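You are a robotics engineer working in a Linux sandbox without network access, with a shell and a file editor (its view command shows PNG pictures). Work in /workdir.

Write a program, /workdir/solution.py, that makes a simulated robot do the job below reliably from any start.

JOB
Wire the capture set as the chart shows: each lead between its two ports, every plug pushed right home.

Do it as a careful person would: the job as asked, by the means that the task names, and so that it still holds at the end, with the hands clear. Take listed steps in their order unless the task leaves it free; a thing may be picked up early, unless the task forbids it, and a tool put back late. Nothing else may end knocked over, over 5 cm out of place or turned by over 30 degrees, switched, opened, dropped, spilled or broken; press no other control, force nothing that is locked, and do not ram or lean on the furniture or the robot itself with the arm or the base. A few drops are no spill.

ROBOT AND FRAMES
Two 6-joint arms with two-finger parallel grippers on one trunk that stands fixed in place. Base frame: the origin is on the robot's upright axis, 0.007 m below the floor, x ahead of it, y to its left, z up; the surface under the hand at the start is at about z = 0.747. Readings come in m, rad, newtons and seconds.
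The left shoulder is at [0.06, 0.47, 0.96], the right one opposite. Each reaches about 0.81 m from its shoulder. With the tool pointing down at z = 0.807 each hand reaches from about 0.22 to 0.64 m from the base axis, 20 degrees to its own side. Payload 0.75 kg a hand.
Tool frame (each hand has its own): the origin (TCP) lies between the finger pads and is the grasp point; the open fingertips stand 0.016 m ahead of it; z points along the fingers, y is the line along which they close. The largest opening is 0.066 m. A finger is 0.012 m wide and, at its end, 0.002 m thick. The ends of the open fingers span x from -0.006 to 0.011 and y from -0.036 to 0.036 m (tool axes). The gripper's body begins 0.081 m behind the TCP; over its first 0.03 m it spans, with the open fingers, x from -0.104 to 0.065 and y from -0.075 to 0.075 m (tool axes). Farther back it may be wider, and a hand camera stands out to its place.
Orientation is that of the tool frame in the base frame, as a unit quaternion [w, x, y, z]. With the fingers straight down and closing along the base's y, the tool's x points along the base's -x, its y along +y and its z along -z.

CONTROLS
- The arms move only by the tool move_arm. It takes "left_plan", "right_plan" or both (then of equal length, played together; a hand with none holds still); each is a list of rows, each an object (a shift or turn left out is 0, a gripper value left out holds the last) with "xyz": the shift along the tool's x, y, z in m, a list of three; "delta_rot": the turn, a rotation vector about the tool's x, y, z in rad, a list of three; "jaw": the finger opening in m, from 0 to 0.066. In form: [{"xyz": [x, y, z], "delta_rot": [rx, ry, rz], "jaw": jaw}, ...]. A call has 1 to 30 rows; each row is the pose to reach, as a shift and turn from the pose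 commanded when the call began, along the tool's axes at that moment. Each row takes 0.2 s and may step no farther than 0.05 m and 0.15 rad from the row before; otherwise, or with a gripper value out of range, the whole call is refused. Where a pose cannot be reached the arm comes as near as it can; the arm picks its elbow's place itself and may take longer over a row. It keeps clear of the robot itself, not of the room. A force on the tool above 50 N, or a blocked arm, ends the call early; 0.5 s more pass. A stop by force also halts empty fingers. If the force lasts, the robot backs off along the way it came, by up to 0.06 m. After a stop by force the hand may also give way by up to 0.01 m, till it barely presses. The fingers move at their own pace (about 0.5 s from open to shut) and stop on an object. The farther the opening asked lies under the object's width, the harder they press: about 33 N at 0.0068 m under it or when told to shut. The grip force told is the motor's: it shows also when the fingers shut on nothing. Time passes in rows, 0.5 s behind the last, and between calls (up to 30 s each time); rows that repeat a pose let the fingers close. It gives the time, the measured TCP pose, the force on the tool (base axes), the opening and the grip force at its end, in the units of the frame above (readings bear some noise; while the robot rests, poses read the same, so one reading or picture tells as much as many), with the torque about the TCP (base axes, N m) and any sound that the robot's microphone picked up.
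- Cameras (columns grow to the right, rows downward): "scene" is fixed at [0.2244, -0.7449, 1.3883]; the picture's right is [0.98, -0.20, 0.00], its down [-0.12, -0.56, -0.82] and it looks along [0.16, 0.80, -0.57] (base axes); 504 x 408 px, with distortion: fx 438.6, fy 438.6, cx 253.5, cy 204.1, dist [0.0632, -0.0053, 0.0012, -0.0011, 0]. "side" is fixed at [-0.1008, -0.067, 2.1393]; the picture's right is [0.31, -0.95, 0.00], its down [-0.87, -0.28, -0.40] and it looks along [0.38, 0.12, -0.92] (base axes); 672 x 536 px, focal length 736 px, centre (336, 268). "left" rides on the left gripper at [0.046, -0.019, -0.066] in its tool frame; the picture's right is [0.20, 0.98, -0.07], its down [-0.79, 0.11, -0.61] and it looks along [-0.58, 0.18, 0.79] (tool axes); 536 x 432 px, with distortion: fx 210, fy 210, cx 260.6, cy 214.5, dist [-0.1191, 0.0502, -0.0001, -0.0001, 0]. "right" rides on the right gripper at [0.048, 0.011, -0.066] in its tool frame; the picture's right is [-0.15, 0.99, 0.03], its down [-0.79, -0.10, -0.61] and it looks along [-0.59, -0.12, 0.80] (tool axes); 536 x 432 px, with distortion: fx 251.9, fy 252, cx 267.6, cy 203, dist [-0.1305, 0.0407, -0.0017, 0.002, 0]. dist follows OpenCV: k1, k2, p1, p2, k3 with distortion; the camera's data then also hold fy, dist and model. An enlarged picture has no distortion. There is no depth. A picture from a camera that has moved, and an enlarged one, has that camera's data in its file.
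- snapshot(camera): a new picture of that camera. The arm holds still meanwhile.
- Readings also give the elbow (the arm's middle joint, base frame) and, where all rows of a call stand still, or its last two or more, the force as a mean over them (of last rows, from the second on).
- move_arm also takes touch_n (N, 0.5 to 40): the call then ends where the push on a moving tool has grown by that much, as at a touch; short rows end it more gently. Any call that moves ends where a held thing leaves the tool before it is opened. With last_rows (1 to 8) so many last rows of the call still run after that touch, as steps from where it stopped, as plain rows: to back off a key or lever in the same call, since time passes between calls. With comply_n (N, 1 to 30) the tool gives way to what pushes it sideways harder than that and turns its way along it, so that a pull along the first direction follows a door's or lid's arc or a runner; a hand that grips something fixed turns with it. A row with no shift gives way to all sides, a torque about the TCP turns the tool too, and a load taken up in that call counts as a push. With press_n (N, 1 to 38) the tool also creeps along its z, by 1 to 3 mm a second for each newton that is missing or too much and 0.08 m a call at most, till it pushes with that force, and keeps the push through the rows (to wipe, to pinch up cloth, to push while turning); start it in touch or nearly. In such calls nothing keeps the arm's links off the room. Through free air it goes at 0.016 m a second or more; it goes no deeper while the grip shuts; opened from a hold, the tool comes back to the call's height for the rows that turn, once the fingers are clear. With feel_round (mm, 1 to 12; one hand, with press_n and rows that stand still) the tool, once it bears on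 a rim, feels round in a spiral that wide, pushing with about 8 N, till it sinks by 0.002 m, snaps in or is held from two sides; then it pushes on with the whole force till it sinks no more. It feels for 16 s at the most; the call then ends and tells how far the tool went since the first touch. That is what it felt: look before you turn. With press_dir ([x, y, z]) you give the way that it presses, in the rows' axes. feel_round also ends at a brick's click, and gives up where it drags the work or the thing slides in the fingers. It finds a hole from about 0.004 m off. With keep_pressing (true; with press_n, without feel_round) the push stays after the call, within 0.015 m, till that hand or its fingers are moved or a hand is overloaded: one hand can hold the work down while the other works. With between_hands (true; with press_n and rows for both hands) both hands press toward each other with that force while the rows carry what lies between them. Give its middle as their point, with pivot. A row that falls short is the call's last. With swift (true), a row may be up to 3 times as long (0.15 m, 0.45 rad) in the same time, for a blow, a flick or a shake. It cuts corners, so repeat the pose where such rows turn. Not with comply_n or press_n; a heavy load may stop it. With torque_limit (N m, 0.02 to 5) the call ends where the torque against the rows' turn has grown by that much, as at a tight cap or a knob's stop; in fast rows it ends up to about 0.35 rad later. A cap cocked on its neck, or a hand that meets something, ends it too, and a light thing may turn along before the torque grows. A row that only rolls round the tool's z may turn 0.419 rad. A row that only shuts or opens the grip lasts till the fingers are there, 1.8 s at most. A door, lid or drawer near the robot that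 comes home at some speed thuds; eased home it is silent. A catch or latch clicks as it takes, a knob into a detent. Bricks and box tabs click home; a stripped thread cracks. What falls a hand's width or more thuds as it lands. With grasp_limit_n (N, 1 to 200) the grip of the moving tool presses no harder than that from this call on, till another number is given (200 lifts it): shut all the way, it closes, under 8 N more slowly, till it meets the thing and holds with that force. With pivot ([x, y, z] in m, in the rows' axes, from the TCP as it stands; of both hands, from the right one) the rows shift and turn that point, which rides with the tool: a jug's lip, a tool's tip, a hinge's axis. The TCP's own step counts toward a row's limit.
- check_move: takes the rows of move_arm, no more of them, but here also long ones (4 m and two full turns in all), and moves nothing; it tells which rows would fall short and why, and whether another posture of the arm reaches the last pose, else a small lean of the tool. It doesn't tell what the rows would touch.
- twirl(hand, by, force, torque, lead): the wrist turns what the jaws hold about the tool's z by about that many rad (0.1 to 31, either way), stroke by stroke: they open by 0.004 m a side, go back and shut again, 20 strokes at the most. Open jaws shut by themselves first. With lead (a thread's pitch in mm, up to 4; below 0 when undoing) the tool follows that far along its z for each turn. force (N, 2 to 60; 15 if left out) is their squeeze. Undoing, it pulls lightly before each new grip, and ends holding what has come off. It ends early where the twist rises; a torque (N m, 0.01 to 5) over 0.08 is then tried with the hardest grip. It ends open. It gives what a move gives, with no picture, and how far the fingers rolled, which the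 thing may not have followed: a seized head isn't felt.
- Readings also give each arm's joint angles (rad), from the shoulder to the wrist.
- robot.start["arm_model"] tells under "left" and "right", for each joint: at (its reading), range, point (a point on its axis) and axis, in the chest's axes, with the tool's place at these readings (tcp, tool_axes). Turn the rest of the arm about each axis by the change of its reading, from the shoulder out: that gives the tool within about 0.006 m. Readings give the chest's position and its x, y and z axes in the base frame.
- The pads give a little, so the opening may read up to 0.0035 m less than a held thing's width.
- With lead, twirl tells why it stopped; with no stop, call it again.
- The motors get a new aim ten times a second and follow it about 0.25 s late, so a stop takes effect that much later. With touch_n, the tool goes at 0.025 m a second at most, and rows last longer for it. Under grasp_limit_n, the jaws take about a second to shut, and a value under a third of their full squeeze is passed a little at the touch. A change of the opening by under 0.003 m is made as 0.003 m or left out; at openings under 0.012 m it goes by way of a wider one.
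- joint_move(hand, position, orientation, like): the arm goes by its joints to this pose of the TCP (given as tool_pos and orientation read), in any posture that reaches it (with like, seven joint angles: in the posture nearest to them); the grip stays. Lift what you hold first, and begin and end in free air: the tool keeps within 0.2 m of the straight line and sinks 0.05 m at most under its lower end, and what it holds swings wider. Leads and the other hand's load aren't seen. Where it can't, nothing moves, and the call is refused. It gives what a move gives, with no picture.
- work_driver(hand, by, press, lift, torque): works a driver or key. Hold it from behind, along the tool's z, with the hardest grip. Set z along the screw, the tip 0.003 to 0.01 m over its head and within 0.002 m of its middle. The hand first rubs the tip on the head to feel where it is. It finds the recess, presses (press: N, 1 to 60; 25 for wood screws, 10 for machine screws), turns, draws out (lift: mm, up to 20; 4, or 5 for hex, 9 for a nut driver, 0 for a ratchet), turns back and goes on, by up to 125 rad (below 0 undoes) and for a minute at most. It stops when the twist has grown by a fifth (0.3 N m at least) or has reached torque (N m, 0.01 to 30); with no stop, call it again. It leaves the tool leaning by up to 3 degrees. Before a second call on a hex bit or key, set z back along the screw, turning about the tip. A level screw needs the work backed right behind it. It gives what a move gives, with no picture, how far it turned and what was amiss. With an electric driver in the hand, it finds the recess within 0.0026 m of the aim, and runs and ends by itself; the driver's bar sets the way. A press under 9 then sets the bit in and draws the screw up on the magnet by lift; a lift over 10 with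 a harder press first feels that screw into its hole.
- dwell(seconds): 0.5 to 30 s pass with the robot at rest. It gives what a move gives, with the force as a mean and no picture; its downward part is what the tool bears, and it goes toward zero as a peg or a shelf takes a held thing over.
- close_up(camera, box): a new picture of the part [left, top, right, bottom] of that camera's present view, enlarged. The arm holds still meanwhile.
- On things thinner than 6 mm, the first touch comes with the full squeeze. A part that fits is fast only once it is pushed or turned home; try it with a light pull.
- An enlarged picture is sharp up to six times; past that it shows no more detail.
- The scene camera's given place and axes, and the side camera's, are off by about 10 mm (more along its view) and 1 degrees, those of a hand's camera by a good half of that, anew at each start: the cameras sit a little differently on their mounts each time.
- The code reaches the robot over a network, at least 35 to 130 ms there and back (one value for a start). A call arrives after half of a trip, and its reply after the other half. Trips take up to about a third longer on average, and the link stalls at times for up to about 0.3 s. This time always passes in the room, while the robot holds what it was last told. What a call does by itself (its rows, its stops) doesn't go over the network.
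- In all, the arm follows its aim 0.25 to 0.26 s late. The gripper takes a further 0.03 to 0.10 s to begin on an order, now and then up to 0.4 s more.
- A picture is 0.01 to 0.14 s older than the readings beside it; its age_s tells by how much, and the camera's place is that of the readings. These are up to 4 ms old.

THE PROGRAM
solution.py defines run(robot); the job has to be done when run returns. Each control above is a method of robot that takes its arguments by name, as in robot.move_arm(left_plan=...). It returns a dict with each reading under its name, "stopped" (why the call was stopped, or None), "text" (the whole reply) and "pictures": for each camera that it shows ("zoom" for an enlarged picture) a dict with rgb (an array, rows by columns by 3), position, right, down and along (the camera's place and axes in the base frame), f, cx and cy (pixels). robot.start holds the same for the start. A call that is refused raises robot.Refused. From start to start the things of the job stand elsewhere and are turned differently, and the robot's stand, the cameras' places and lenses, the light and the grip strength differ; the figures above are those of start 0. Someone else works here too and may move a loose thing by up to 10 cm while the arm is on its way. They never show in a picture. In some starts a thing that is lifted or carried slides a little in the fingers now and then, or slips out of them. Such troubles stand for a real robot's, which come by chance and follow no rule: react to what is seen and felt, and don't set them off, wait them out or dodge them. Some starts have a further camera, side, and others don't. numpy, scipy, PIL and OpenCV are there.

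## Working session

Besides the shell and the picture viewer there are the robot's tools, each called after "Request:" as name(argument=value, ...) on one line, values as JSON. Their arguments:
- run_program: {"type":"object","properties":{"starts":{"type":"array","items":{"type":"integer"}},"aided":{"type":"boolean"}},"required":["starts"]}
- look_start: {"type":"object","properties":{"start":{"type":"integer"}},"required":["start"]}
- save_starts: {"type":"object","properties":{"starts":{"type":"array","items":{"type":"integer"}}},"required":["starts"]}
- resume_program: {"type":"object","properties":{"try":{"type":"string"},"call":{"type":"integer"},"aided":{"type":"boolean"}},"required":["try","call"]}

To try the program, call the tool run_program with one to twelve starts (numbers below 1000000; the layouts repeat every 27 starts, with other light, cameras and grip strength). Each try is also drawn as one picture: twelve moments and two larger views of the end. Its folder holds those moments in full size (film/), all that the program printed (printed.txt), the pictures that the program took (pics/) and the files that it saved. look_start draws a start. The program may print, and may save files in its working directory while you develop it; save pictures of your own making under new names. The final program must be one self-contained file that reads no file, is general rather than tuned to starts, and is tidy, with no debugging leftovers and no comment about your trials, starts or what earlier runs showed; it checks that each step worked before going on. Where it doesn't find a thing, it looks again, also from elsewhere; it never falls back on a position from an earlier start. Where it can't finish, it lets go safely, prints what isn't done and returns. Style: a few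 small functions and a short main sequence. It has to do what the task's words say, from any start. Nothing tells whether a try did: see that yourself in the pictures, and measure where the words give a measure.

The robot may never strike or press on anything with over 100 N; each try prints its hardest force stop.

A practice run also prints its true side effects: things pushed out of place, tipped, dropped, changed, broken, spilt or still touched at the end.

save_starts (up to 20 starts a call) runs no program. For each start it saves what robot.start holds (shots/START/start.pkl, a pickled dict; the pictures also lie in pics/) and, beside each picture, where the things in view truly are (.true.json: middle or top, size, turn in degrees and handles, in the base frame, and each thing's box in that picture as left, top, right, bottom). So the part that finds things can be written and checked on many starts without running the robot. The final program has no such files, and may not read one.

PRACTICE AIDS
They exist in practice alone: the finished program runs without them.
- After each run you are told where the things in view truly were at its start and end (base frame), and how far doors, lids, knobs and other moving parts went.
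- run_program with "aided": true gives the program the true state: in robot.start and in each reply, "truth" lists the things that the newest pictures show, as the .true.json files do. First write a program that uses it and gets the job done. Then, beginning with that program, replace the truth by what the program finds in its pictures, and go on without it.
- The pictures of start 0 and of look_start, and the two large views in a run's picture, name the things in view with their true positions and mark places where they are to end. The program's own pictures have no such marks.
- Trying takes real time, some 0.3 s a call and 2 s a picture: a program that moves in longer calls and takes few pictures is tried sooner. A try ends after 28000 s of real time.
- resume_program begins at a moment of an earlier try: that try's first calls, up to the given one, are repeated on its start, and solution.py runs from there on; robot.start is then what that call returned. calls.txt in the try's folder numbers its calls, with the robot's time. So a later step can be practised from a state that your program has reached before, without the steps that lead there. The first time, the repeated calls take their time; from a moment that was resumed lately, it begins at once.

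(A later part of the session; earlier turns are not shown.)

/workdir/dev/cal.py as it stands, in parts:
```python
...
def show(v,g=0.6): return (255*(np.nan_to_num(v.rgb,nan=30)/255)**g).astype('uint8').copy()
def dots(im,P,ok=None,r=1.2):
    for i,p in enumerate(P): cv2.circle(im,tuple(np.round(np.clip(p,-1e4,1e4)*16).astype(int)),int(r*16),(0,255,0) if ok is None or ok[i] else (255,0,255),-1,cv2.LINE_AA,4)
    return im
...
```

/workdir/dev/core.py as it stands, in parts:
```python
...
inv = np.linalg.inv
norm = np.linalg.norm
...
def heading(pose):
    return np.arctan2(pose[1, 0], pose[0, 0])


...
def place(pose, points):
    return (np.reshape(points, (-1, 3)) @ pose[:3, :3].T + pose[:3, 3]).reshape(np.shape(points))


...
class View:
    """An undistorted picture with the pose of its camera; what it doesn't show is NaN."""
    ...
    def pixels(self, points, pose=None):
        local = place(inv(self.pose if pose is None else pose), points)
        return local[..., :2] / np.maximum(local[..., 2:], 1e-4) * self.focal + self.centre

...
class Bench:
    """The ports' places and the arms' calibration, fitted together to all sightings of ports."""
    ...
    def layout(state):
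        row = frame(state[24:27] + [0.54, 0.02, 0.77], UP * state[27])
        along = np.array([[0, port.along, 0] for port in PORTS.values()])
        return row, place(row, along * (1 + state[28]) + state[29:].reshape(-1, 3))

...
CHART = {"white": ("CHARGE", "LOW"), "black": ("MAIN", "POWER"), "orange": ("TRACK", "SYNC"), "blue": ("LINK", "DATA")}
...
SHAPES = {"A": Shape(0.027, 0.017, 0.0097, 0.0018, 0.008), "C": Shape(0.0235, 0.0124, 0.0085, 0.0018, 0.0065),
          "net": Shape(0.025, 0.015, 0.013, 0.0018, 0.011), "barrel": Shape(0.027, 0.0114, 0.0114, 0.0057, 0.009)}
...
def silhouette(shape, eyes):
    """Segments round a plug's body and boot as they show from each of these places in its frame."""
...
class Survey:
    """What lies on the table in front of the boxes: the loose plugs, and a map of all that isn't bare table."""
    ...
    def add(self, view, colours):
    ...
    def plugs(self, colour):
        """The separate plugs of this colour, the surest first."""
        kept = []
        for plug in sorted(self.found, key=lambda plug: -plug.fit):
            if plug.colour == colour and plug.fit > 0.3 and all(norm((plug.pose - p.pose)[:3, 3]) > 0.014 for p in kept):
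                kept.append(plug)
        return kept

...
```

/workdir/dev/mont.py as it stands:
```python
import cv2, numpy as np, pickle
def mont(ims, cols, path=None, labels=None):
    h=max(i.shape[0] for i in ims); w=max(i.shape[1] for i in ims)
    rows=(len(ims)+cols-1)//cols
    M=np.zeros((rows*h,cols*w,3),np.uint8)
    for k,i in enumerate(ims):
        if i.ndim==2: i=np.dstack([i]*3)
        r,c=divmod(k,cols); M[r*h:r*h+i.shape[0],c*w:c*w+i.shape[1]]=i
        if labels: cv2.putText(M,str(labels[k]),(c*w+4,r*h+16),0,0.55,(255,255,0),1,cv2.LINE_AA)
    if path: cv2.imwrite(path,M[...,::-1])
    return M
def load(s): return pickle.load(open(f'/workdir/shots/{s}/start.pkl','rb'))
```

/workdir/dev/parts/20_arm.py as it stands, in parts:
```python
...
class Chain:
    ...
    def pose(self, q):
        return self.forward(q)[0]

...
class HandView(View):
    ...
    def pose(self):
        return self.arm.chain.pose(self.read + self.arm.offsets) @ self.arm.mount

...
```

```bash
cd /workdir/dev && cat ../runs/012_*/log.txt | cut -c1-100 | head -8; cat > an12.py <<'E'
from cal import *
from mont import *
import time
ims=[];maps=[]
for d in sorted(glob.glob('../runs/012_*')):
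    state,V,T=pickle.load(open(d+'/survey.pkl','rb')); B=Bench([]); B.row,B.spots=B.layout(state); S=Survey(B); t0=time.time()
    for a in V:
        v=View(*a); n=len(S.found); S.add(v,CHART); im=show(v)
        for p in S.found[n:]:
            if p.fit>0.3: dots(im,v.pixels(place(p.pose,silhouette(SHAPES[p.kind],place(inv(p.pose),v.pose[:3,3])[None])[0].mean(1))),None,0.6)
        ims.append(im[::-1,::-1])
    print(d,round(time.time()-t0,1),len(S.found))
    for c in CHART:
        o=[]
        for p in S.plugs(c):
            t=min((t for t in T if t['name']==c+' plug'),key=lambda t:norm(t['centre']-p.pose[:3,3]))
            o.append('%s %.2f d%.0f a%.0f'%(p.kind,p.fit,norm(t['centre']-p.pose[:3,3])*1000,(np.degrees(heading(p.pose))-t['yaw']-90+180)%360-180))
        print('  ',c,o)
    maps.append(np.uint8(S.clutter*200+55*np.isinf(S.nearest))[::-1,::-1])
M=mont(ims,4); m=mont(maps,3); m=cv2.resize(m,(M.shape[1],int(m.shape[0]*M.shape[1]/m.shape[1])),interpolation=cv2.INTER_AREA)
cv2.imwrite('/workdir/view/a.png',np.vstack([M,m])[...,::-1])
E
python3 an12.py
```

```text
fingers [ 6.1  1.2 -2.7] 0.82
[[ -3.6 -37.4 -16.9  -8.2  -2.   -5.3]
 [  3.3  -6.8   3.8   0.7   0.7   3.2]]
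fingers [ 2.5 -1.8  1.9] 0.9
[[ -1.2 -36.4  -4.7  -5.   -5.2  -2.6]
 [  2.7 -11.7   0.2   1.3   2.1   7.7]]
[  3.9   1.5  -5.9  -5.6  -0.3  -2.5  -2.3   3.3   5.5   3.6  -2.7  -1.   12.   -2.9  -2.6 -31.   -6
fingers [-1.1 -1.2  0.5] 0.89
../runs/012_start0 7.8 48
   white ['C 0.97 d7 a1', 'C 0.93 d5 a-2', 'C 0.68 d381 a-78', 'C 0.68 d205 a87', 'A 0.64 d217 a83', 'A 0.61 d397 a-75', 'C 0.54 d481 a-78', 'C 0.31 d271 a84']
   black ['barrel 0.96 d4 a-0', 'barrel 0.94 d4 a0', 'barrel 0.62 d238 a-89', 'barrel 0.51 d174 a107', 'barrel 0.42 d161 a-86', 'barrel 0.41 d588 a-85', 'barrel 0.39 d217 a-146', 'barrel 0.34 d153 a106', 'barrel 0.32 d182 a69']
   orange ['C 0.93 d5 a-0', 'A 0.93 d4 a-1', 'C 0.57 d149 a-94', 'C 0.43 d262 a-91', 'C 0.42 d268 a102', 'C 0.38 d245 a-91', 'A 0.38 d206 a108']
   blue ['net 0.90 d3 a0', 'net 0.89 d3 a-2', 'net 0.45 d140 a177']
../runs/012_start12 10.8 71
   white ['C 0.93 d2 a-4', 'C 0.91 d3 a-0', 'A 0.60 d150 a108', 'C 0.59 d439 a161', 'C 0.56 d415 a165', 'C 0.55 d490 a92', 'C 0.55 d143 a-77', 'A 0.50 d490 a-135', 'C 0.49 d317 a-112', 'C 0.43 d278 a101']
   black ['barrel 0.93 d3 a1', 'barrel 0.90 d3 a-1', 'barrel 0.62 d217 a98', 'barrel 0.59 d470 a99', 'barrel 0.57 d241 a99', 'barrel 0.54 d552 a-94', 'barrel 0.54 d251 a174', 'barrel 0.53 d267 a100', 'barrel 0.50 d550 a8', 'barrel 0.43 d582 a99', 'barrel 0.41 d216 a99', 'barrel 0.37 d210 a100', 'barrel 0.31 d281 a-24']
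   orange ['C 0.90 d2 a-1', 'A 0.88 d2 a0', 'A 0.50 d266 a-53', 'C 0.49 d301 a-78', 'C 0.48 d229 a115', 'A 0.46 d203 a135', 'C 0.41 d255 a-80', 'C 0.39 d264 a115']
   blue ['net 0.93 d2 a-1', 'net 0.92 d2 a1', 'net 0.48 d122 a-75']
../runs/012_start2 10.0 66
   white ['A 0.93 d13 a-1', 'C 0.92 d14 a1', 'C 0.65 d455 a-45', 'C 0.64 d222 a162', 'C 0.56 d182 a103', 'C 0.56 d418 a-82', 'A 0.55 d618 a79', 'C 0.53 d550 a-172', 'A 0.49 d324 a103']
   black ['barrel 0.96 d11 a-0', 'barrel 0.95 d12 a0', 'barrel 0.76 d537 a86', 'barrel 0.54 d110 a84', 'barrel 0.52 d486 a-112', 'barrel 0.48 d194 a84', 'barrel 0.44 d150 a159', 'barrel 0.43 d212 a81', 'barrel 0.41 d440 a-109', 'barrel 0.40 d129 a84', 'barrel 0.38 d250 a159', 'barrel 0.38 d188 a132', 'barrel 0.36 d171 a21', 'barrel 0.35 d562 a-86']
   orange ['A 0.88 d11 a-1', 'C 0.83 d12 a-1', 'A 0.48 d304 a85', 'A 0.46 d190 a-67', 'C 0.46 d156 a99', 'C 0.39 d324 a98', 'C 0.35 d191 a147']
   blue ['net 0.88 d10 a-0', 'net 0.88 d9 a-1', 'net 0.45 d149 a-86']
```

View /workdir/view/a.png

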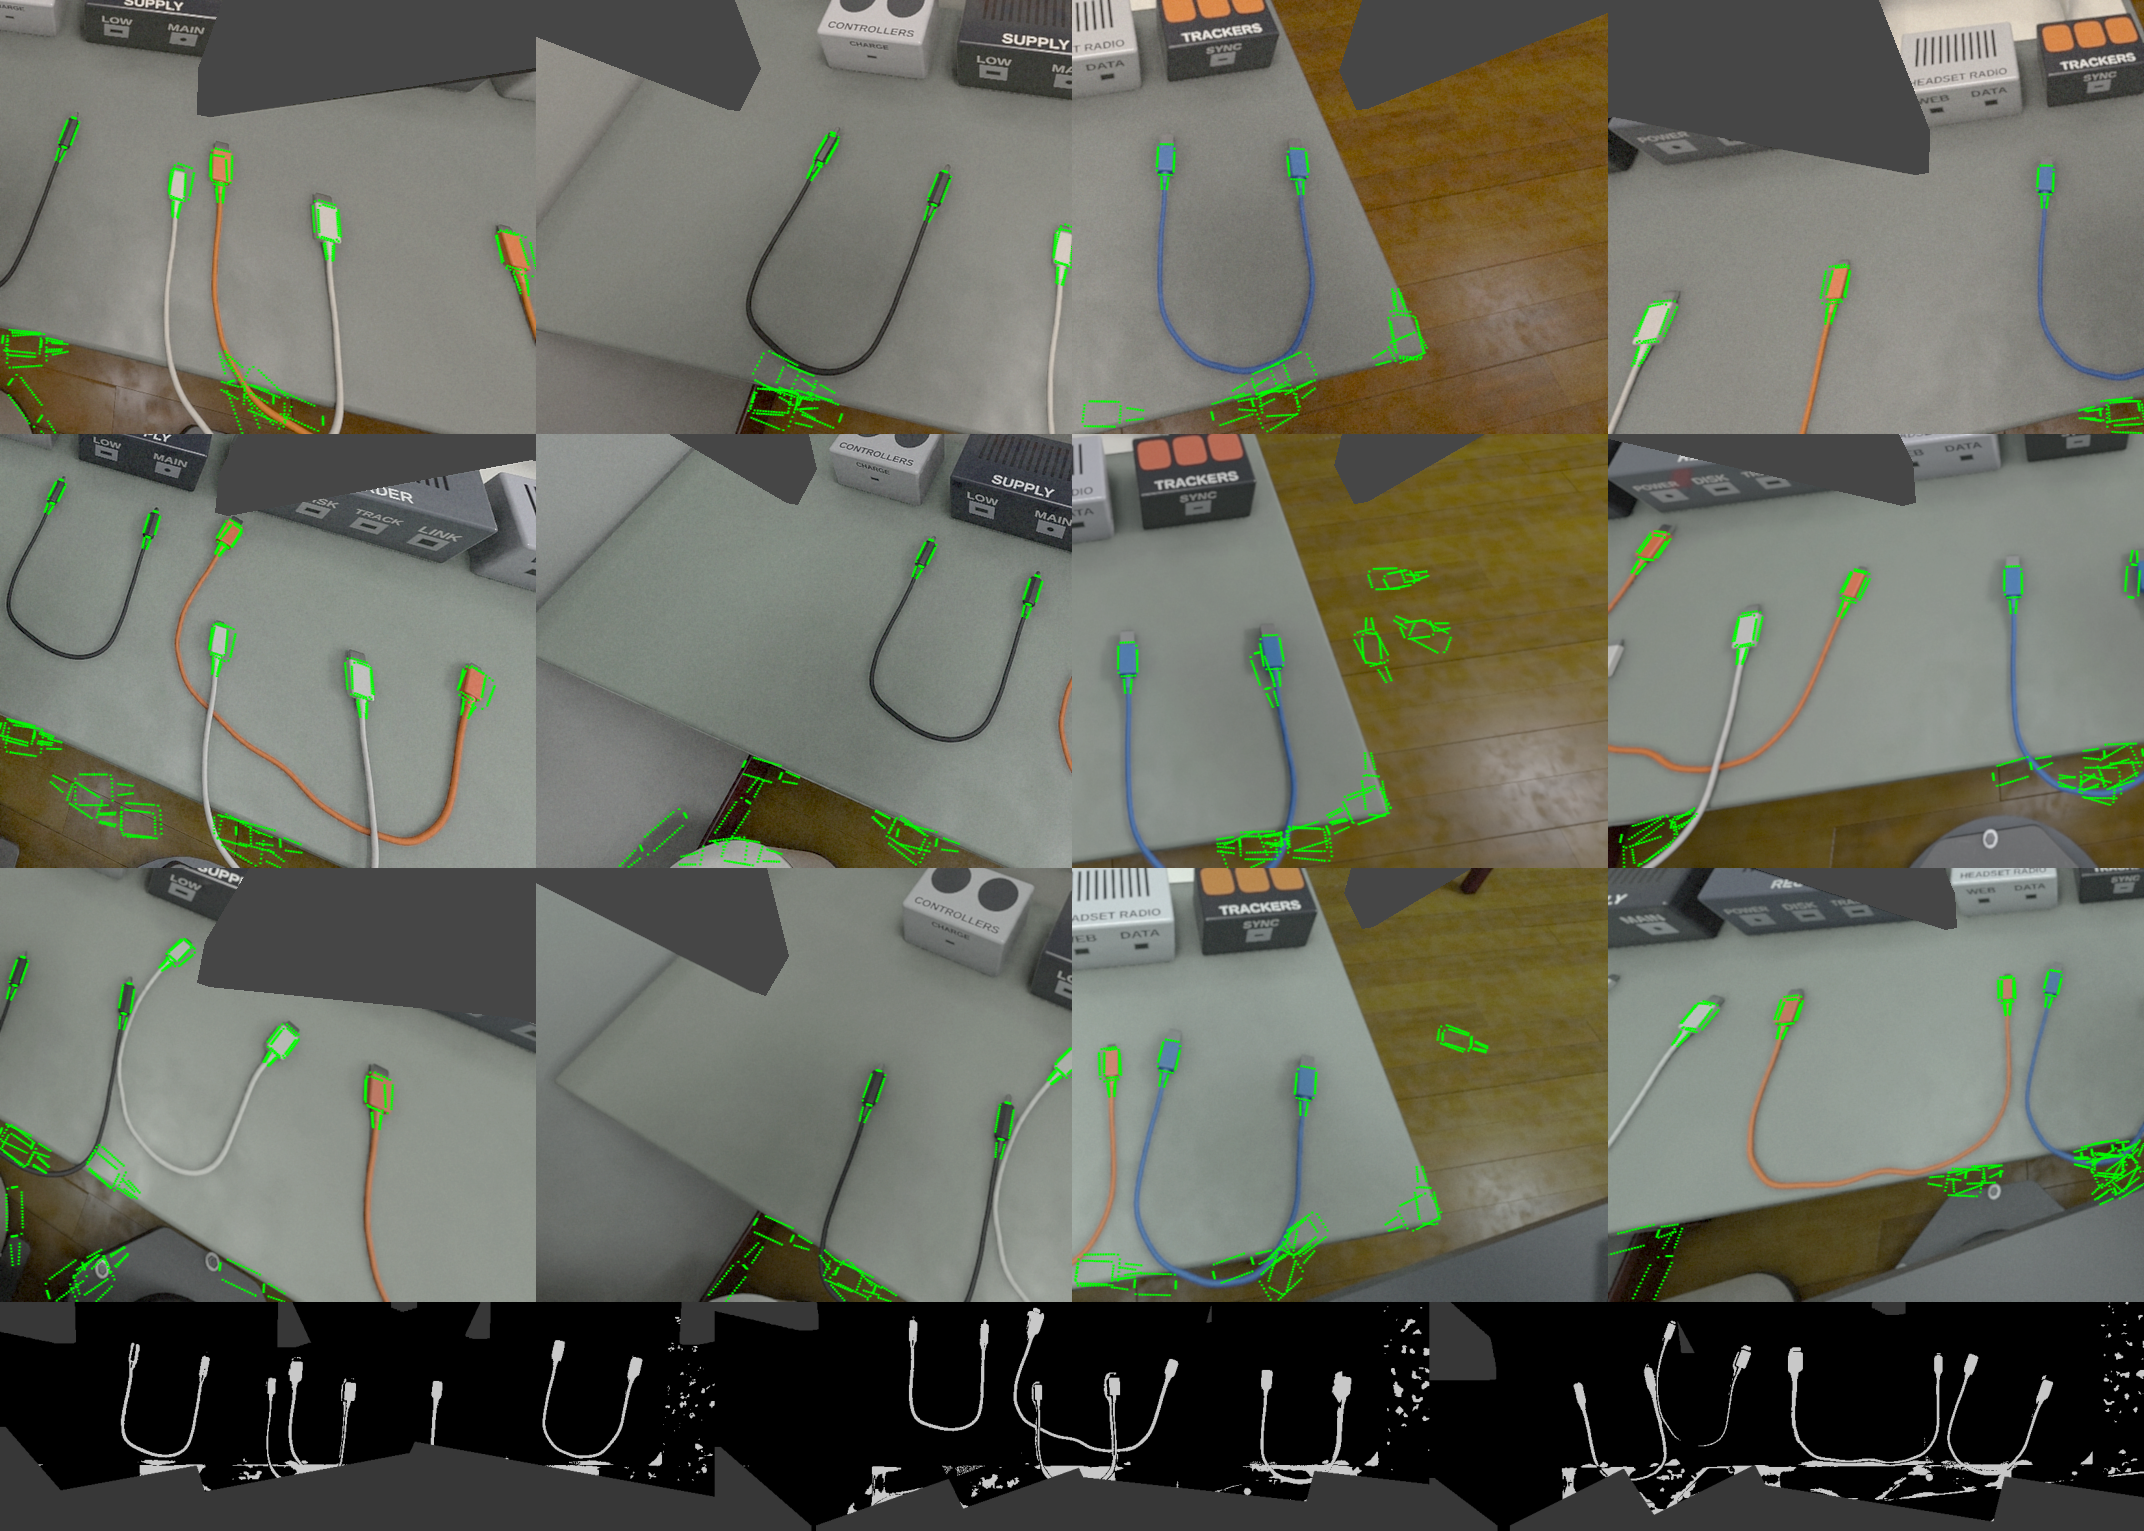

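```bash
cd /workdir/dev; ls -la . parts; cat build.py rec.py; cat parts/00_head.py parts/10_geom.py
```

```text
.:
total 203348
drwxr-xr-x 5 agent agent     4096 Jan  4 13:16 .
drwxr-xr-x 8 agent agent     4096 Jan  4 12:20 ..
drwxr-xr-x 2 agent agent     4096 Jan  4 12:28 __pycache__
-rw-r--r-- 1 agent agent      689 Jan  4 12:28 an1.py
-rw-r--r-- 1 agent agent     2456 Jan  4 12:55 an10.py
-rw-r--r-- 1 agent agent     1420 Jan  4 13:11 an11.py
-rw-r--r-- 1 agent agent     1174 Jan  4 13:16 an12.py
-rw-r--r-- 1 agent agent     1829 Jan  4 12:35 an2.py
-rw-r--r-- 1 agent agent     1533 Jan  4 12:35 an3.py
-rw-r--r-- 1 agent agent     1748 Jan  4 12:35 an4.py
-rw-r--r-- 1 agent agent      944 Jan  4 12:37 an5.py
-rw-r--r-- 1 agent agent      724 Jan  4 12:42 an6.py
-rw-r--r-- 1 agent agent     2686 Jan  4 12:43 an7.py
-rw-r--r-- 1 agent agent     1846 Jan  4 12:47 an8.py
-rw-r--r-- 1 agent agent     1257 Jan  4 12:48 an9.py
-rw-r--r-- 1 agent agent      502 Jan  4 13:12 build.py
-rw-r--r-- 1 agent agent     1587 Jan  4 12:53 cal.py
-rw-r--r-- 1 agent agent    31438 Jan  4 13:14 core.py
-rw-r--r-- 1 agent agent    29513 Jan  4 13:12 core_v1.py
-rw-r--r-- 1 agent agent      532 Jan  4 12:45 exp1.py
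-rw-r--r-- 1 agent agent     1000 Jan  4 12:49 exp2.py
-rw-r--r-- 1 agent agent     4339 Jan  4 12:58 exp3.py
-rw-r--r-- 1 agent agent      608 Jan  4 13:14 exp4.py
-rw-r--r-- 1 agent agent  4188818 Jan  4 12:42 fing.pkl
-rw-r--r-- 1 agent agent      463 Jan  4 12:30 last.py
-rw-r--r-- 1 agent agent     3880 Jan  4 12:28 lib0.py
-rw-r--r-- 1 agent agent      592 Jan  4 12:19 mont.py
drwxr-xr-x 2 agent agent     4096 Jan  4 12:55 parts
drwxr-xr-x 2 agent agent     4096 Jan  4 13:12 parts_v1
-rw-r--r-- 1 agent agent      775 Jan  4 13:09 pv.py
-rw-r--r-- 1 agent agent     1074 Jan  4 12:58 rec.py
-rw-r--r-- 1 agent agent     1611 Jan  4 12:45 replay.py
-rw-r--r-- 1 agent agent     3900 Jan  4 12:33 sfm.py
-rw-r--r-- 1 agent agent 33667089 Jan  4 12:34 sfm_0_left.pkl
-rw-r--r-- 1 agent agent 34987012 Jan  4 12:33 sfm_0_right.pkl
-rw-r--r-- 1 agent agent 33047493 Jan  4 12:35 sfm_26_left.pkl
-rw-r--r-- 1 agent agent 34937000 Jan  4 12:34 sfm_26_right.pkl
-rw-r--r-- 1 agent agent 32967159 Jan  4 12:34 sfm_8_left.pkl
-rw-r--r-- 1 agent agent 34213858 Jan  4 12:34 sfm_8_right.pkl
-rw-r--r-- 1 agent agent      361 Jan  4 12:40 tr.py
-rw-r--r-- 1 agent agent      376 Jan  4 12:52 v1.py

parts:
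total 52
drwxr-xr-x 2 agent agent  4096 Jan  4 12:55 .
drwxr-xr-x 5 agent agent  4096 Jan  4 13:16 ..
-rw-r--r-- 1 agent agent   301 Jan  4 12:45 00_head.py
-rw-r--r-- 1 agent agent  4771 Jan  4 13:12 10_geom.py
-rw-r--r-- 1 agent agent 11880 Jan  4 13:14 20_arm.py
-rw-r--r-- 1 agent agent  7084 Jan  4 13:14 30_row.py
-rw-r--r-- 1 agent agent  2457 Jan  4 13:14 35_calib.py
-rw-r--r-- 1 agent agent  4860 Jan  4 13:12 40_plug.py
import glob,sys,re
src=''.join(open(f).read() for f in sorted(glob.glob('/workdir/dev/parts/*.py'))).rstrip()+'\n'
open('/workdir/dev/core.py','w').write(src+'\nimport os\ndef log(*a):\n    if os.environ.get("V"): print(*a)\ndef tru(*a): return None\n')
if len(sys.argv)>1:
    if sys.argv[1]=='final': open('/workdir/solution.py','w').write(re.sub(r'(?m)^ *log\(.*\n','',src))
    else: open('/workdir/solution.py','w').write(src+'\n'+open('/workdir/dev/rec.py').read()+'\n'+open(sys.argv[1]).read())
import pickle, time
np.set_printoptions(precision=1,suppress=True,linewidth=200)
_log=[]
def log(*a):
    if not _log: _log.append(open('log.txt','w'))
    print(*a,file=_log[0],flush=True)
class Rec:
    """dev only: records every call"""
    def __init__(s,robot):
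        s._r=robot; s.start=robot.start; s.Refused=robot.Refused; s.f=open('calls.pkl','wb'); pickle.dump(robot.start,s.f); s.n=0; s.truth=robot.start.get('truth')
    def __getattr__(s,name):
        def call(**kw):
            r=getattr(s._r,name)(**kw); s.n+=1
            if r.get('truth') and r['pictures']: s.truth=r['truth']
            lite=dict(r); lite['pictures']={k:{a:b for a,b in p.items() if a!='rgb'} for k,p in r['pictures'].items()}
            pickle.dump((name,kw,lite),s.f); s.f.flush()
            if name not in('close_up','snapshot'):
                extra=[l for l in r['text'].split('\n') if not l.startswith(('left_','right_','chest','clock','stops so far')) and 'joints allow' not in l]
                if extra: log('   [%d]'%s.n,extra)
            return r
        return call
"""Wire the capture set: each lead between its two ports, every plug pushed home."""

import itertools
from collections import namedtuple

import cv2
import numpy as np
from scipy import ndimage
from scipy.spatial.transform import Rotation


class Trouble(Exception):
    """A step did not work."""


# ---------------------------------------------------------------- geometry

UP = np.array([0.0, 0.0, 1.0])
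inv = np.linalg.inv
norm = np.linalg.norm


def unit(v):
    return v / (norm(v, axis=-1, keepdims=True) + 1e-12)


def frame(shift=(0, 0, 0), turn=(0, 0, 0)):
    """The 4 x 4 pose with this origin and this rotation vector."""
    pose = np.eye(4)
    pose[:3, :3] = cv2.Rodrigues(np.asarray(turn, float))[0]
    pose[:3, 3] = shift
    return pose


def turn_of(pose):
    return Rotation.from_matrix(pose[:3, :3]).as_rotvec()


def heading(pose):
    return np.arctan2(pose[1, 0], pose[0, 0])


def moved(pose, shift):
    return frame(shift) @ pose


def place(pose, points):
    return (np.reshape(points, (-1, 3)) @ pose[:3, :3].T + pose[:3, 3]).reshape(np.shape(points))


def leaning(tilt):
    """The tool in a level frame: fingers down, their tips swung ahead by tilt degrees."""
    return frame(turn=(0, np.pi - np.radians(tilt), 0))


def tool_at(point, tilt=0, yaw=0, roll=0):
    return frame(point, UP * np.radians(yaw)) @ frame(turn=(np.radians(roll), 0, 0)) @ leaning(tilt)


def pieces(start, end, count):
    """A line cut into segments, as an array count x 2 x coordinates."""
    stops = np.linspace(start, end, count + 1)
    return np.stack([stops[:-1], stops[1:]], 1)


def grid(*axes):
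    return np.stack(np.meshgrid(*axes, indexing="ij"), -1)


def search(score, reach, step):
    """The best of the values within reach, by ever finer grids, and its score."""
    tries = grid(*[np.arange(-round(r / s), round(r / s) + 1) * s for r, s in zip(reach, step)])
    for finer in (2, 4, 8, 16):
        tries = tries.reshape(-1, len(step))
        scores = score(tries)
        best = tries[scores.argmax()]
        tries = best + grid(*[np.arange(-2, 3) * s / finer if r else [0] for r, s in zip(reach, step)])
    return best, scores.max()


def solve(residuals, spread, start=None, rounds=4):
    """Robust Gauss-Newton: residuals come in sigmas, spread is the prior sigma of each unknown."""
    spread = np.asarray(spread, float)
    x = np.zeros(len(spread)) if start is None else start / spread
    for k in range(rounds):
        r = residuals(x * spread)
        slopes = np.array([residuals((x + d) * spread) - r for d in np.eye(len(x)) * 1e-4]).T * 1e4
        step = np.zeros(len(x))
        for tolerance in (300, 20, 6, 2, 2) if k == 0 else (2, 2):
            weighed = slopes.T / (1 + ((r + slopes @ step) / tolerance) ** 2)
            step = -np.linalg.solve(weighed @ slopes + np.eye(len(x)), weighed @ r + x)
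        x = x + step
    return x * spread


# ---------------------------------------------------------------- pictures

def lookup(image, pixels, outside=np.nan):
    """The image's values at pixel places, for an array of places of any shape."""
    flat = pixels.reshape(-1, 2).astype(np.float32)
    padded = np.resize(flat, (len(flat) // 1024 + 1, 1024, 2))
    values = cv2.remap(image, padded, None, cv2.INTER_LINEAR, borderValue=(outside,) * 4)
    return values.reshape(-1, *image.shape[2:])[:len(flat)].reshape(pixels.shape[:-1] + image.shape[2:])


def blur(image, sigma):
    return cv2.GaussianBlur(image, (0, 0), sigma)


def camera_pose(picture):
    axes = np.array([picture["right"], picture["down"], picture["along"]]).T
    return frame(picture["position"], turn_of(axes))


class View:
    """An undistorted picture with the pose of its camera; what it doesn't show is NaN."""

    def __init__(self, rgb, pose, focal, centre):
        self.rgb, self.told, self.focal, self.centre = np.float32(rgb), pose, focal, np.array(centre)
        self.grey = self.rgb.mean(2)

    @property
    def pose(self):
        return self.told

    def pixels(self, points, pose=None):
        local = place(inv(self.pose if pose is None else pose), points)
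        return local[..., :2] / np.maximum(local[..., 2:], 1e-4) * self.focal + self.centre

    def around(self, point, radius):
        """The part round this point, seen head-on at four pixels to the millimetre."""
        local, half = place(inv(self.pose), point), round(radius * 4000)
        pose = self.pose @ frame(turn=unit(np.cross(UP, local)) * np.arccos(unit(local)[2]))
        rays = grid(np.arange(-half, half), np.arange(-half, half), [4000 * norm(local)])[:, :, 0].swapaxes(0, 1)
        return View(lookup(self.rgb, self.pixels(place(pose, rays))), pose, 4000 * norm(local), (half, half))


def edge_steps(image, ends, gap):
    """The change of the image across segments (pixel ends): its value on their left less that on their right."""
    middle, normal = ends.mean(-2), unit(ends[..., 1, :] - ends[..., 0, :])[..., ::-1] * [gap, -gap]
    return np.nan_to_num(lookup(image, middle + normal) - lookup(image, middle - normal))
```

```bash
cd /workdir/dev; cat parts/20_arm.py
```

```text
# ---------------------------------------------------------------- arms

JOINTS = [0, 1, 3, 4, 5, 6]                                     # the model's third joint is a blank
STIFFNESS = np.array([200, 200, 200, 40, 200, 40.0])            # N m / rad
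FRICTION_LAG = np.array([[-3, -30, -9, -12, -7, -2], [3, 9, 10, 0, 5, 9]]) / 1000   # rad, turning down / up
OPEN = 0.066
WHOLE = (0, 0, 536, 432)
TIP_CORNERS = np.array([[-0.0021, 0, 0.016], [0.0075, 0, 0.016]])


class Chain:
    """Kinematics of one arm, kept to the postures with the wrist bent downwards."""

    def __init__(self, start, name):
        model, chest = start["arm_model"][name], np.array(start["chest position"])
        self.rest = np.array(model["at"])[JOINTS]
        self.points = np.array(model["point"])[JOINTS] + chest
        self.axes = unit(np.array(model["axis"])[JOINTS])
        self.tool = frame(model["tcp"] + chest, turn_of(np.array(model["tool_axes"]).T))
        self.limits = np.array(model["range"])[JOINTS] + [0.03, -0.03]
        self.limits[2, 0], self.limits[3], self.limits[4, 0] = 0.12, (-1.8, 1.8), 0.2

    def forward(self, q):
        """The tool's pose and the Jacobian at these joint angles."""
        pose, axes, points = np.eye(4), [], []
        for axis, point, angle in zip(self.axes, self.points, q - self.rest):
            axes.append(pose[:3, :3] @ axis)
            points.append(place(pose, point))
            joint = frame(turn=axis * angle)
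            joint[:3, 3] = point - joint[:3, :3] @ point
            pose = pose @ joint
        pose = pose @ self.tool
        return pose, np.hstack([np.cross(axes, pose[:3, 3] - points), axes]).T

    def pose(self, q):
        return self.forward(q)[0]

    def angles(self, goal, q, limited=True):
        """The joint angles near q for this pose, or None if it is out of reach."""
        if limited and place(goal, (0, 0, -0.2))[0] < 0.19:
            return None                                         # the wrist would meet the robot's body
        for _ in range(40):
            pose, jacobian = self.forward(q)
            miss = np.r_[goal[:3, 3] - pose[:3, 3], turn_of(goal[:3, :3] @ pose[:3, :3].T)]
            if np.abs(miss).max() < 1e-5:
                return q
            step = np.linalg.solve(jacobian.T @ jacobian + 1e-5 * np.eye(6), jacobian.T @ miss)
            q = q + step * min(1, 0.3 / np.abs(step).max())
            if limited:
                q = np.clip(q, *self.limits.T)
        return None if limited else q


def between(start, goal, step, turn_step):
    """Evenly spaced poses on the straight way, the goal included."""
    shift, turn = goal[:3, 3] - start[:3, 3], turn_of(inv(start) @ goal)
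    count = int(max(norm(shift) / step, norm(turn) / turn_step)) + 1
    return [moved(start @ frame(turn=turn * t), shift * t) for t in np.arange(1, count + 1) / count]


def finger_outline(jaw, length):
    """Corners of one finger as the hand's camera sees it: down its front edge, along its tip, up its back."""
    front, back = TIP_CORNERS + [[0, jaw / 2, 0], [0, jaw / 2 + 0.0025, 0]]
    return np.array([front + np.array([-0.35, 0.094, -1]) * length, front, back - [0, 0.0025, 0],
                     back, back + np.array([0.208, 0.42, -1]) * length])


class HandView(View):
    """A picture by a hand's camera, whose pose follows the calibration."""

    def __init__(self, picture, arm):
        super().__init__(picture["rgb"], camera_pose(picture), picture["f"], (picture["cx"], picture["cy"]))
        self.arm, self.jaw = arm, arm.width
        self.read = arm.chain.angles(self.told @ inv(arm.told_mount), arm.read, False)

    @property
    def pose(self):
        return self.arm.chain.pose(self.read + self.arm.offsets) @ self.arm.mount

    def blank_fingers(self):
        covered = np.zeros(self.grey.shape, np.uint8)
        corners = finger_outline(self.jaw - 0.002, 0.045) + [0, 0, 0.001]
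        corners = np.r_[corners, corners[[-1, 0]] + [0, 0.06, 0], corners[:1] + [-0.06, 0, -0.05]]
        for side in (1, -1):
            cv2.fillPoly(covered, [self.pixels(corners * [1, side, 1], self.arm.mount).astype(np.int32)], 1)
        self.rgb[covered > 0] = self.grey[covered > 0] = np.nan


class Arm:
    """One arm with its camera. Poses are true ones: the readings, corrected by the calibration."""

    def __init__(self, robot, name):
        self.robot, self.name = robot, name
        self.side = 1 if name == "left" else -1
        self.chain = Chain(robot.start, name)
        self.offsets = np.zeros(6)                              # true joint angles less the read ones
        self.lag = FRICTION_LAG.copy()
        self.take(robot.start)
        self.command, self.in_step, self.snaps = self.read, False, 0
        self.told_mount = inv(self.pose) @ camera_pose(robot.start["pictures"][name])
        self.mount, self.tips_seen = self.told_mount, None
        self.lens = robot.start["pictures"][name]

    def take(self, reply):
        w, *xyz = reply[self.name + "_orientation"]
        pose = frame(reply[self.name + "_tool_pos"], Rotation.from_quat([*xyz, w]).as_rotvec())
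        self.read = self.chain.angles(pose, np.array(reply[self.name + "_joint angles"])[JOINTS], False)
        self.force = np.array(reply[self.name + "_force"])
        self.width = reply[self.name + "_width"]

    @property
    def q(self):
        return self.read + self.offsets

    @property
    def pose(self):
        return self.chain.pose(self.q)

    def solve(self, goal):
        q = self.chain.angles(goal, self.chain.rest)
        inside = q is not None and self.chain.limits[5, 0] < q[5] - self.offsets[5] < self.chain.limits[5, 1]
        return q if inside else None

    def reaches(self, goal):
        return self.solve(goal) is not None

    def send(self, commands, jaw=None):
        """Play these commanded joint angles, a row each."""
        poses = [self.chain.pose(self.command)]
        for q in commands:
            poses += between(poses[-1], self.chain.pose(q), 0.045, 0.14)
        for first in range(1, len(poses), 30):
            steps = [inv(poses[first - 1]) @ pose for pose in poses[first:first + 30]]
            rows = [{"xyz": step[:3, 3].tolist(), "delta_rot": turn_of(step).tolist()} for step in steps]
            if jaw is not None:
                rows[0]["jaw"] = float(jaw)
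            reply = self.robot.move_arm(**{self.name + "_plan": rows})
            self.take(reply)
            self.snaps += "snap" in reply["text"]
            if reply["stopped"] or "out of reach" in reply["text"]:
                self.command, self.in_step = self.read, False
                raise Trouble(f"the {self.name} arm {reply['stopped'] or 'fell short'}")
        self.command = commands[-1]

    def follow(self, path, jaw=None, push=(0, 0, 0)):
        """Run through true joint angles to a gentle stop, leading each joint by its friction and by the last push."""
        path = [self.q, *path]
        path[-1:] = [path[-1] + (path[-2] - path[-1]) * rest for rest in (0.45, 0.15, 0.04, 0, 0)]
        way, commands, turned_at = np.zeros(6), [], self.q
        for k, (before, q) in enumerate(zip(path, path[1:]), 2 - len(path)):
            now = np.where(np.abs(q - before) > 2e-5, np.sign(q - before), way)
            turned_at, way = np.where(now == way, turned_at, before), now
            lead = self.lag.mean(0) + way * (self.lag[1] - self.lag[0]) / 2
            strain = self.chain.forward(q)[1][:3].T @ push / STIFFNESS * np.interp(k, [-5, -1], [0, 1])
            commands.append(q - self.offsets + lead + strain)
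        self.send(commands, jaw)
        surprise = self.command - self.read - lead
        for j in np.flatnonzero((np.abs(path[-1] - turned_at) > 0.015) & (np.abs(surprise) < 0.025)):
            if not np.any(push):
                self.lag[int(way[j] > 0), j] += 0.4 * surprise[j]

    def line(self, goal, step):
        path = [self.q]
        for pose in between(self.pose, goal, step, 0.1):
            path.append(self.chain.angles(pose, path[-1], False))
        return path[1:]

    def move(self, goal, step=0.01, **how):
        """A short straight move."""
        path = self.line(goal, step)
        if np.abs(np.diff([self.q, *path], axis=0)).max() > 0.6 or norm(self.chain.pose(path[-1]) - goal) > 0.003:
            raise Trouble(f"the {self.name} arm can't go that way")
        self.follow(path, **how)

    def swing(self, goal, jaw=None, step=0.035):
        """A long move: the fingers go straight, the wrist goes by its joints and so stays off its dead point."""
        end = self.solve(goal)
        if end is None:
            raise Trouble(f"the {self.name} arm can't reach there")
        poses = between(self.pose, goal, step, 3 * step)
        path = np.linspace(self.q, end, len(poses) + 1)[1:]
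        for q, wanted in zip(path, poses):
            for _ in range(3):
                pose, jacobian = self.chain.forward(q)
                slopes = jacobian[:3, :3]
                q[:3] += np.linalg.solve(slopes.T @ slopes + 1e-3 * np.eye(3), slopes.T @ (wanted - pose)[:3, 3])
        self.follow(path, jaw)

    def press(self, goal, push):
        """Lean towards a pose close by, with this force on top."""
        q = self.chain.angles(goal, self.q, False)
        self.send([q - self.offsets + self.lag.mean(0) + np.tanh((q - self.q) / 0.002) * (self.lag[1] - self.lag[0]) / 2
                   + self.chain.forward(q)[1][:3].T @ push / STIFFNESS] * 2)

    def relax(self):
        self.send(np.linspace(self.command, self.read + self.lag.mean(0), 5)[1:])

    def grip(self, jaw):
        self.send([self.command] * 5, jaw)

    def get_in_step(self):
        """Rows count from the commanded pose, which a stop blurs: name it anew."""
        pose = self.chain.pose(self.command)
        x, y, z, w = Rotation.from_matrix(pose[:3, :3]).as_quat()
        self.take(self.robot.joint_move(hand=self.name, position=pose[:3, 3].tolist(), orientation=[w, x, y, z],
                                        like=np.insert(self.command, 2, 0).tolist()))
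        self.in_step = True

    def look(self, box=WHOLE):
        reply = self.robot.close_up(camera=self.name, box=[int(edge) for edge in box])
        view = HandView(reply["pictures"]["zoom"], self)
        self.read = view.read
        if self.tips_seen is not None:
            view.blank_fingers()
        return view

    def find_fingers(self, view):
        """Learn from the open fingers' outline how the camera sits on the hand."""
        corners = finger_outline(view.jaw, 0.03)
        edges = np.r_[pieces(*corners[:2], 10), pieces(*corners[1:3], 5), pieces(*corners[3:], 10)]
        edges = np.r_[edges, edges[:, ::-1] * [1, -1, 1]]
        image = blur(view.grey, 2) / (np.median(view.grey) + 8)
        shift, fit = search(lambda shifts: np.tanh(3 * edge_steps(
            image, view.pixels(edges + shifts[:, None, None], self.told_mount), 2)).mean(1), [0.024] * 3, [0.0012] * 3)
        log('fingers', shift * 1000, round(fit, 2))
        if fit > 0.35:
            self.mount = moved(self.told_mount, -shift)
            self.tips_seen = place(inv(self.mount), TIP_CORNERS.mean(0))

    def look_at(self, point, radius):
        """An enlarged picture of what lies within this radius of the point."""
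        lens, local = self.lens, place(inv(self.pose @ self.mount), point)
        matrix = np.array([[lens["f"], 0, lens["cx"]], [0, lens["f"], lens["cy"]], [0, 0, 1]])
        dist = np.array(lens.get("dist", np.zeros(5)), float)
        middle = cv2.projectPoints(local[None], np.zeros(3), np.zeros(3), matrix, dist)[0].ravel()
        size = np.array(WHOLE[2:])
        half = size * np.clip(lens["f"] * radius / max(local[2], 0.01) / size[1], 1 / 12, 1 / 2)
        middle = np.clip(middle, half, size - half)
        return self.look([*(middle - half), *(middle + half)])
```

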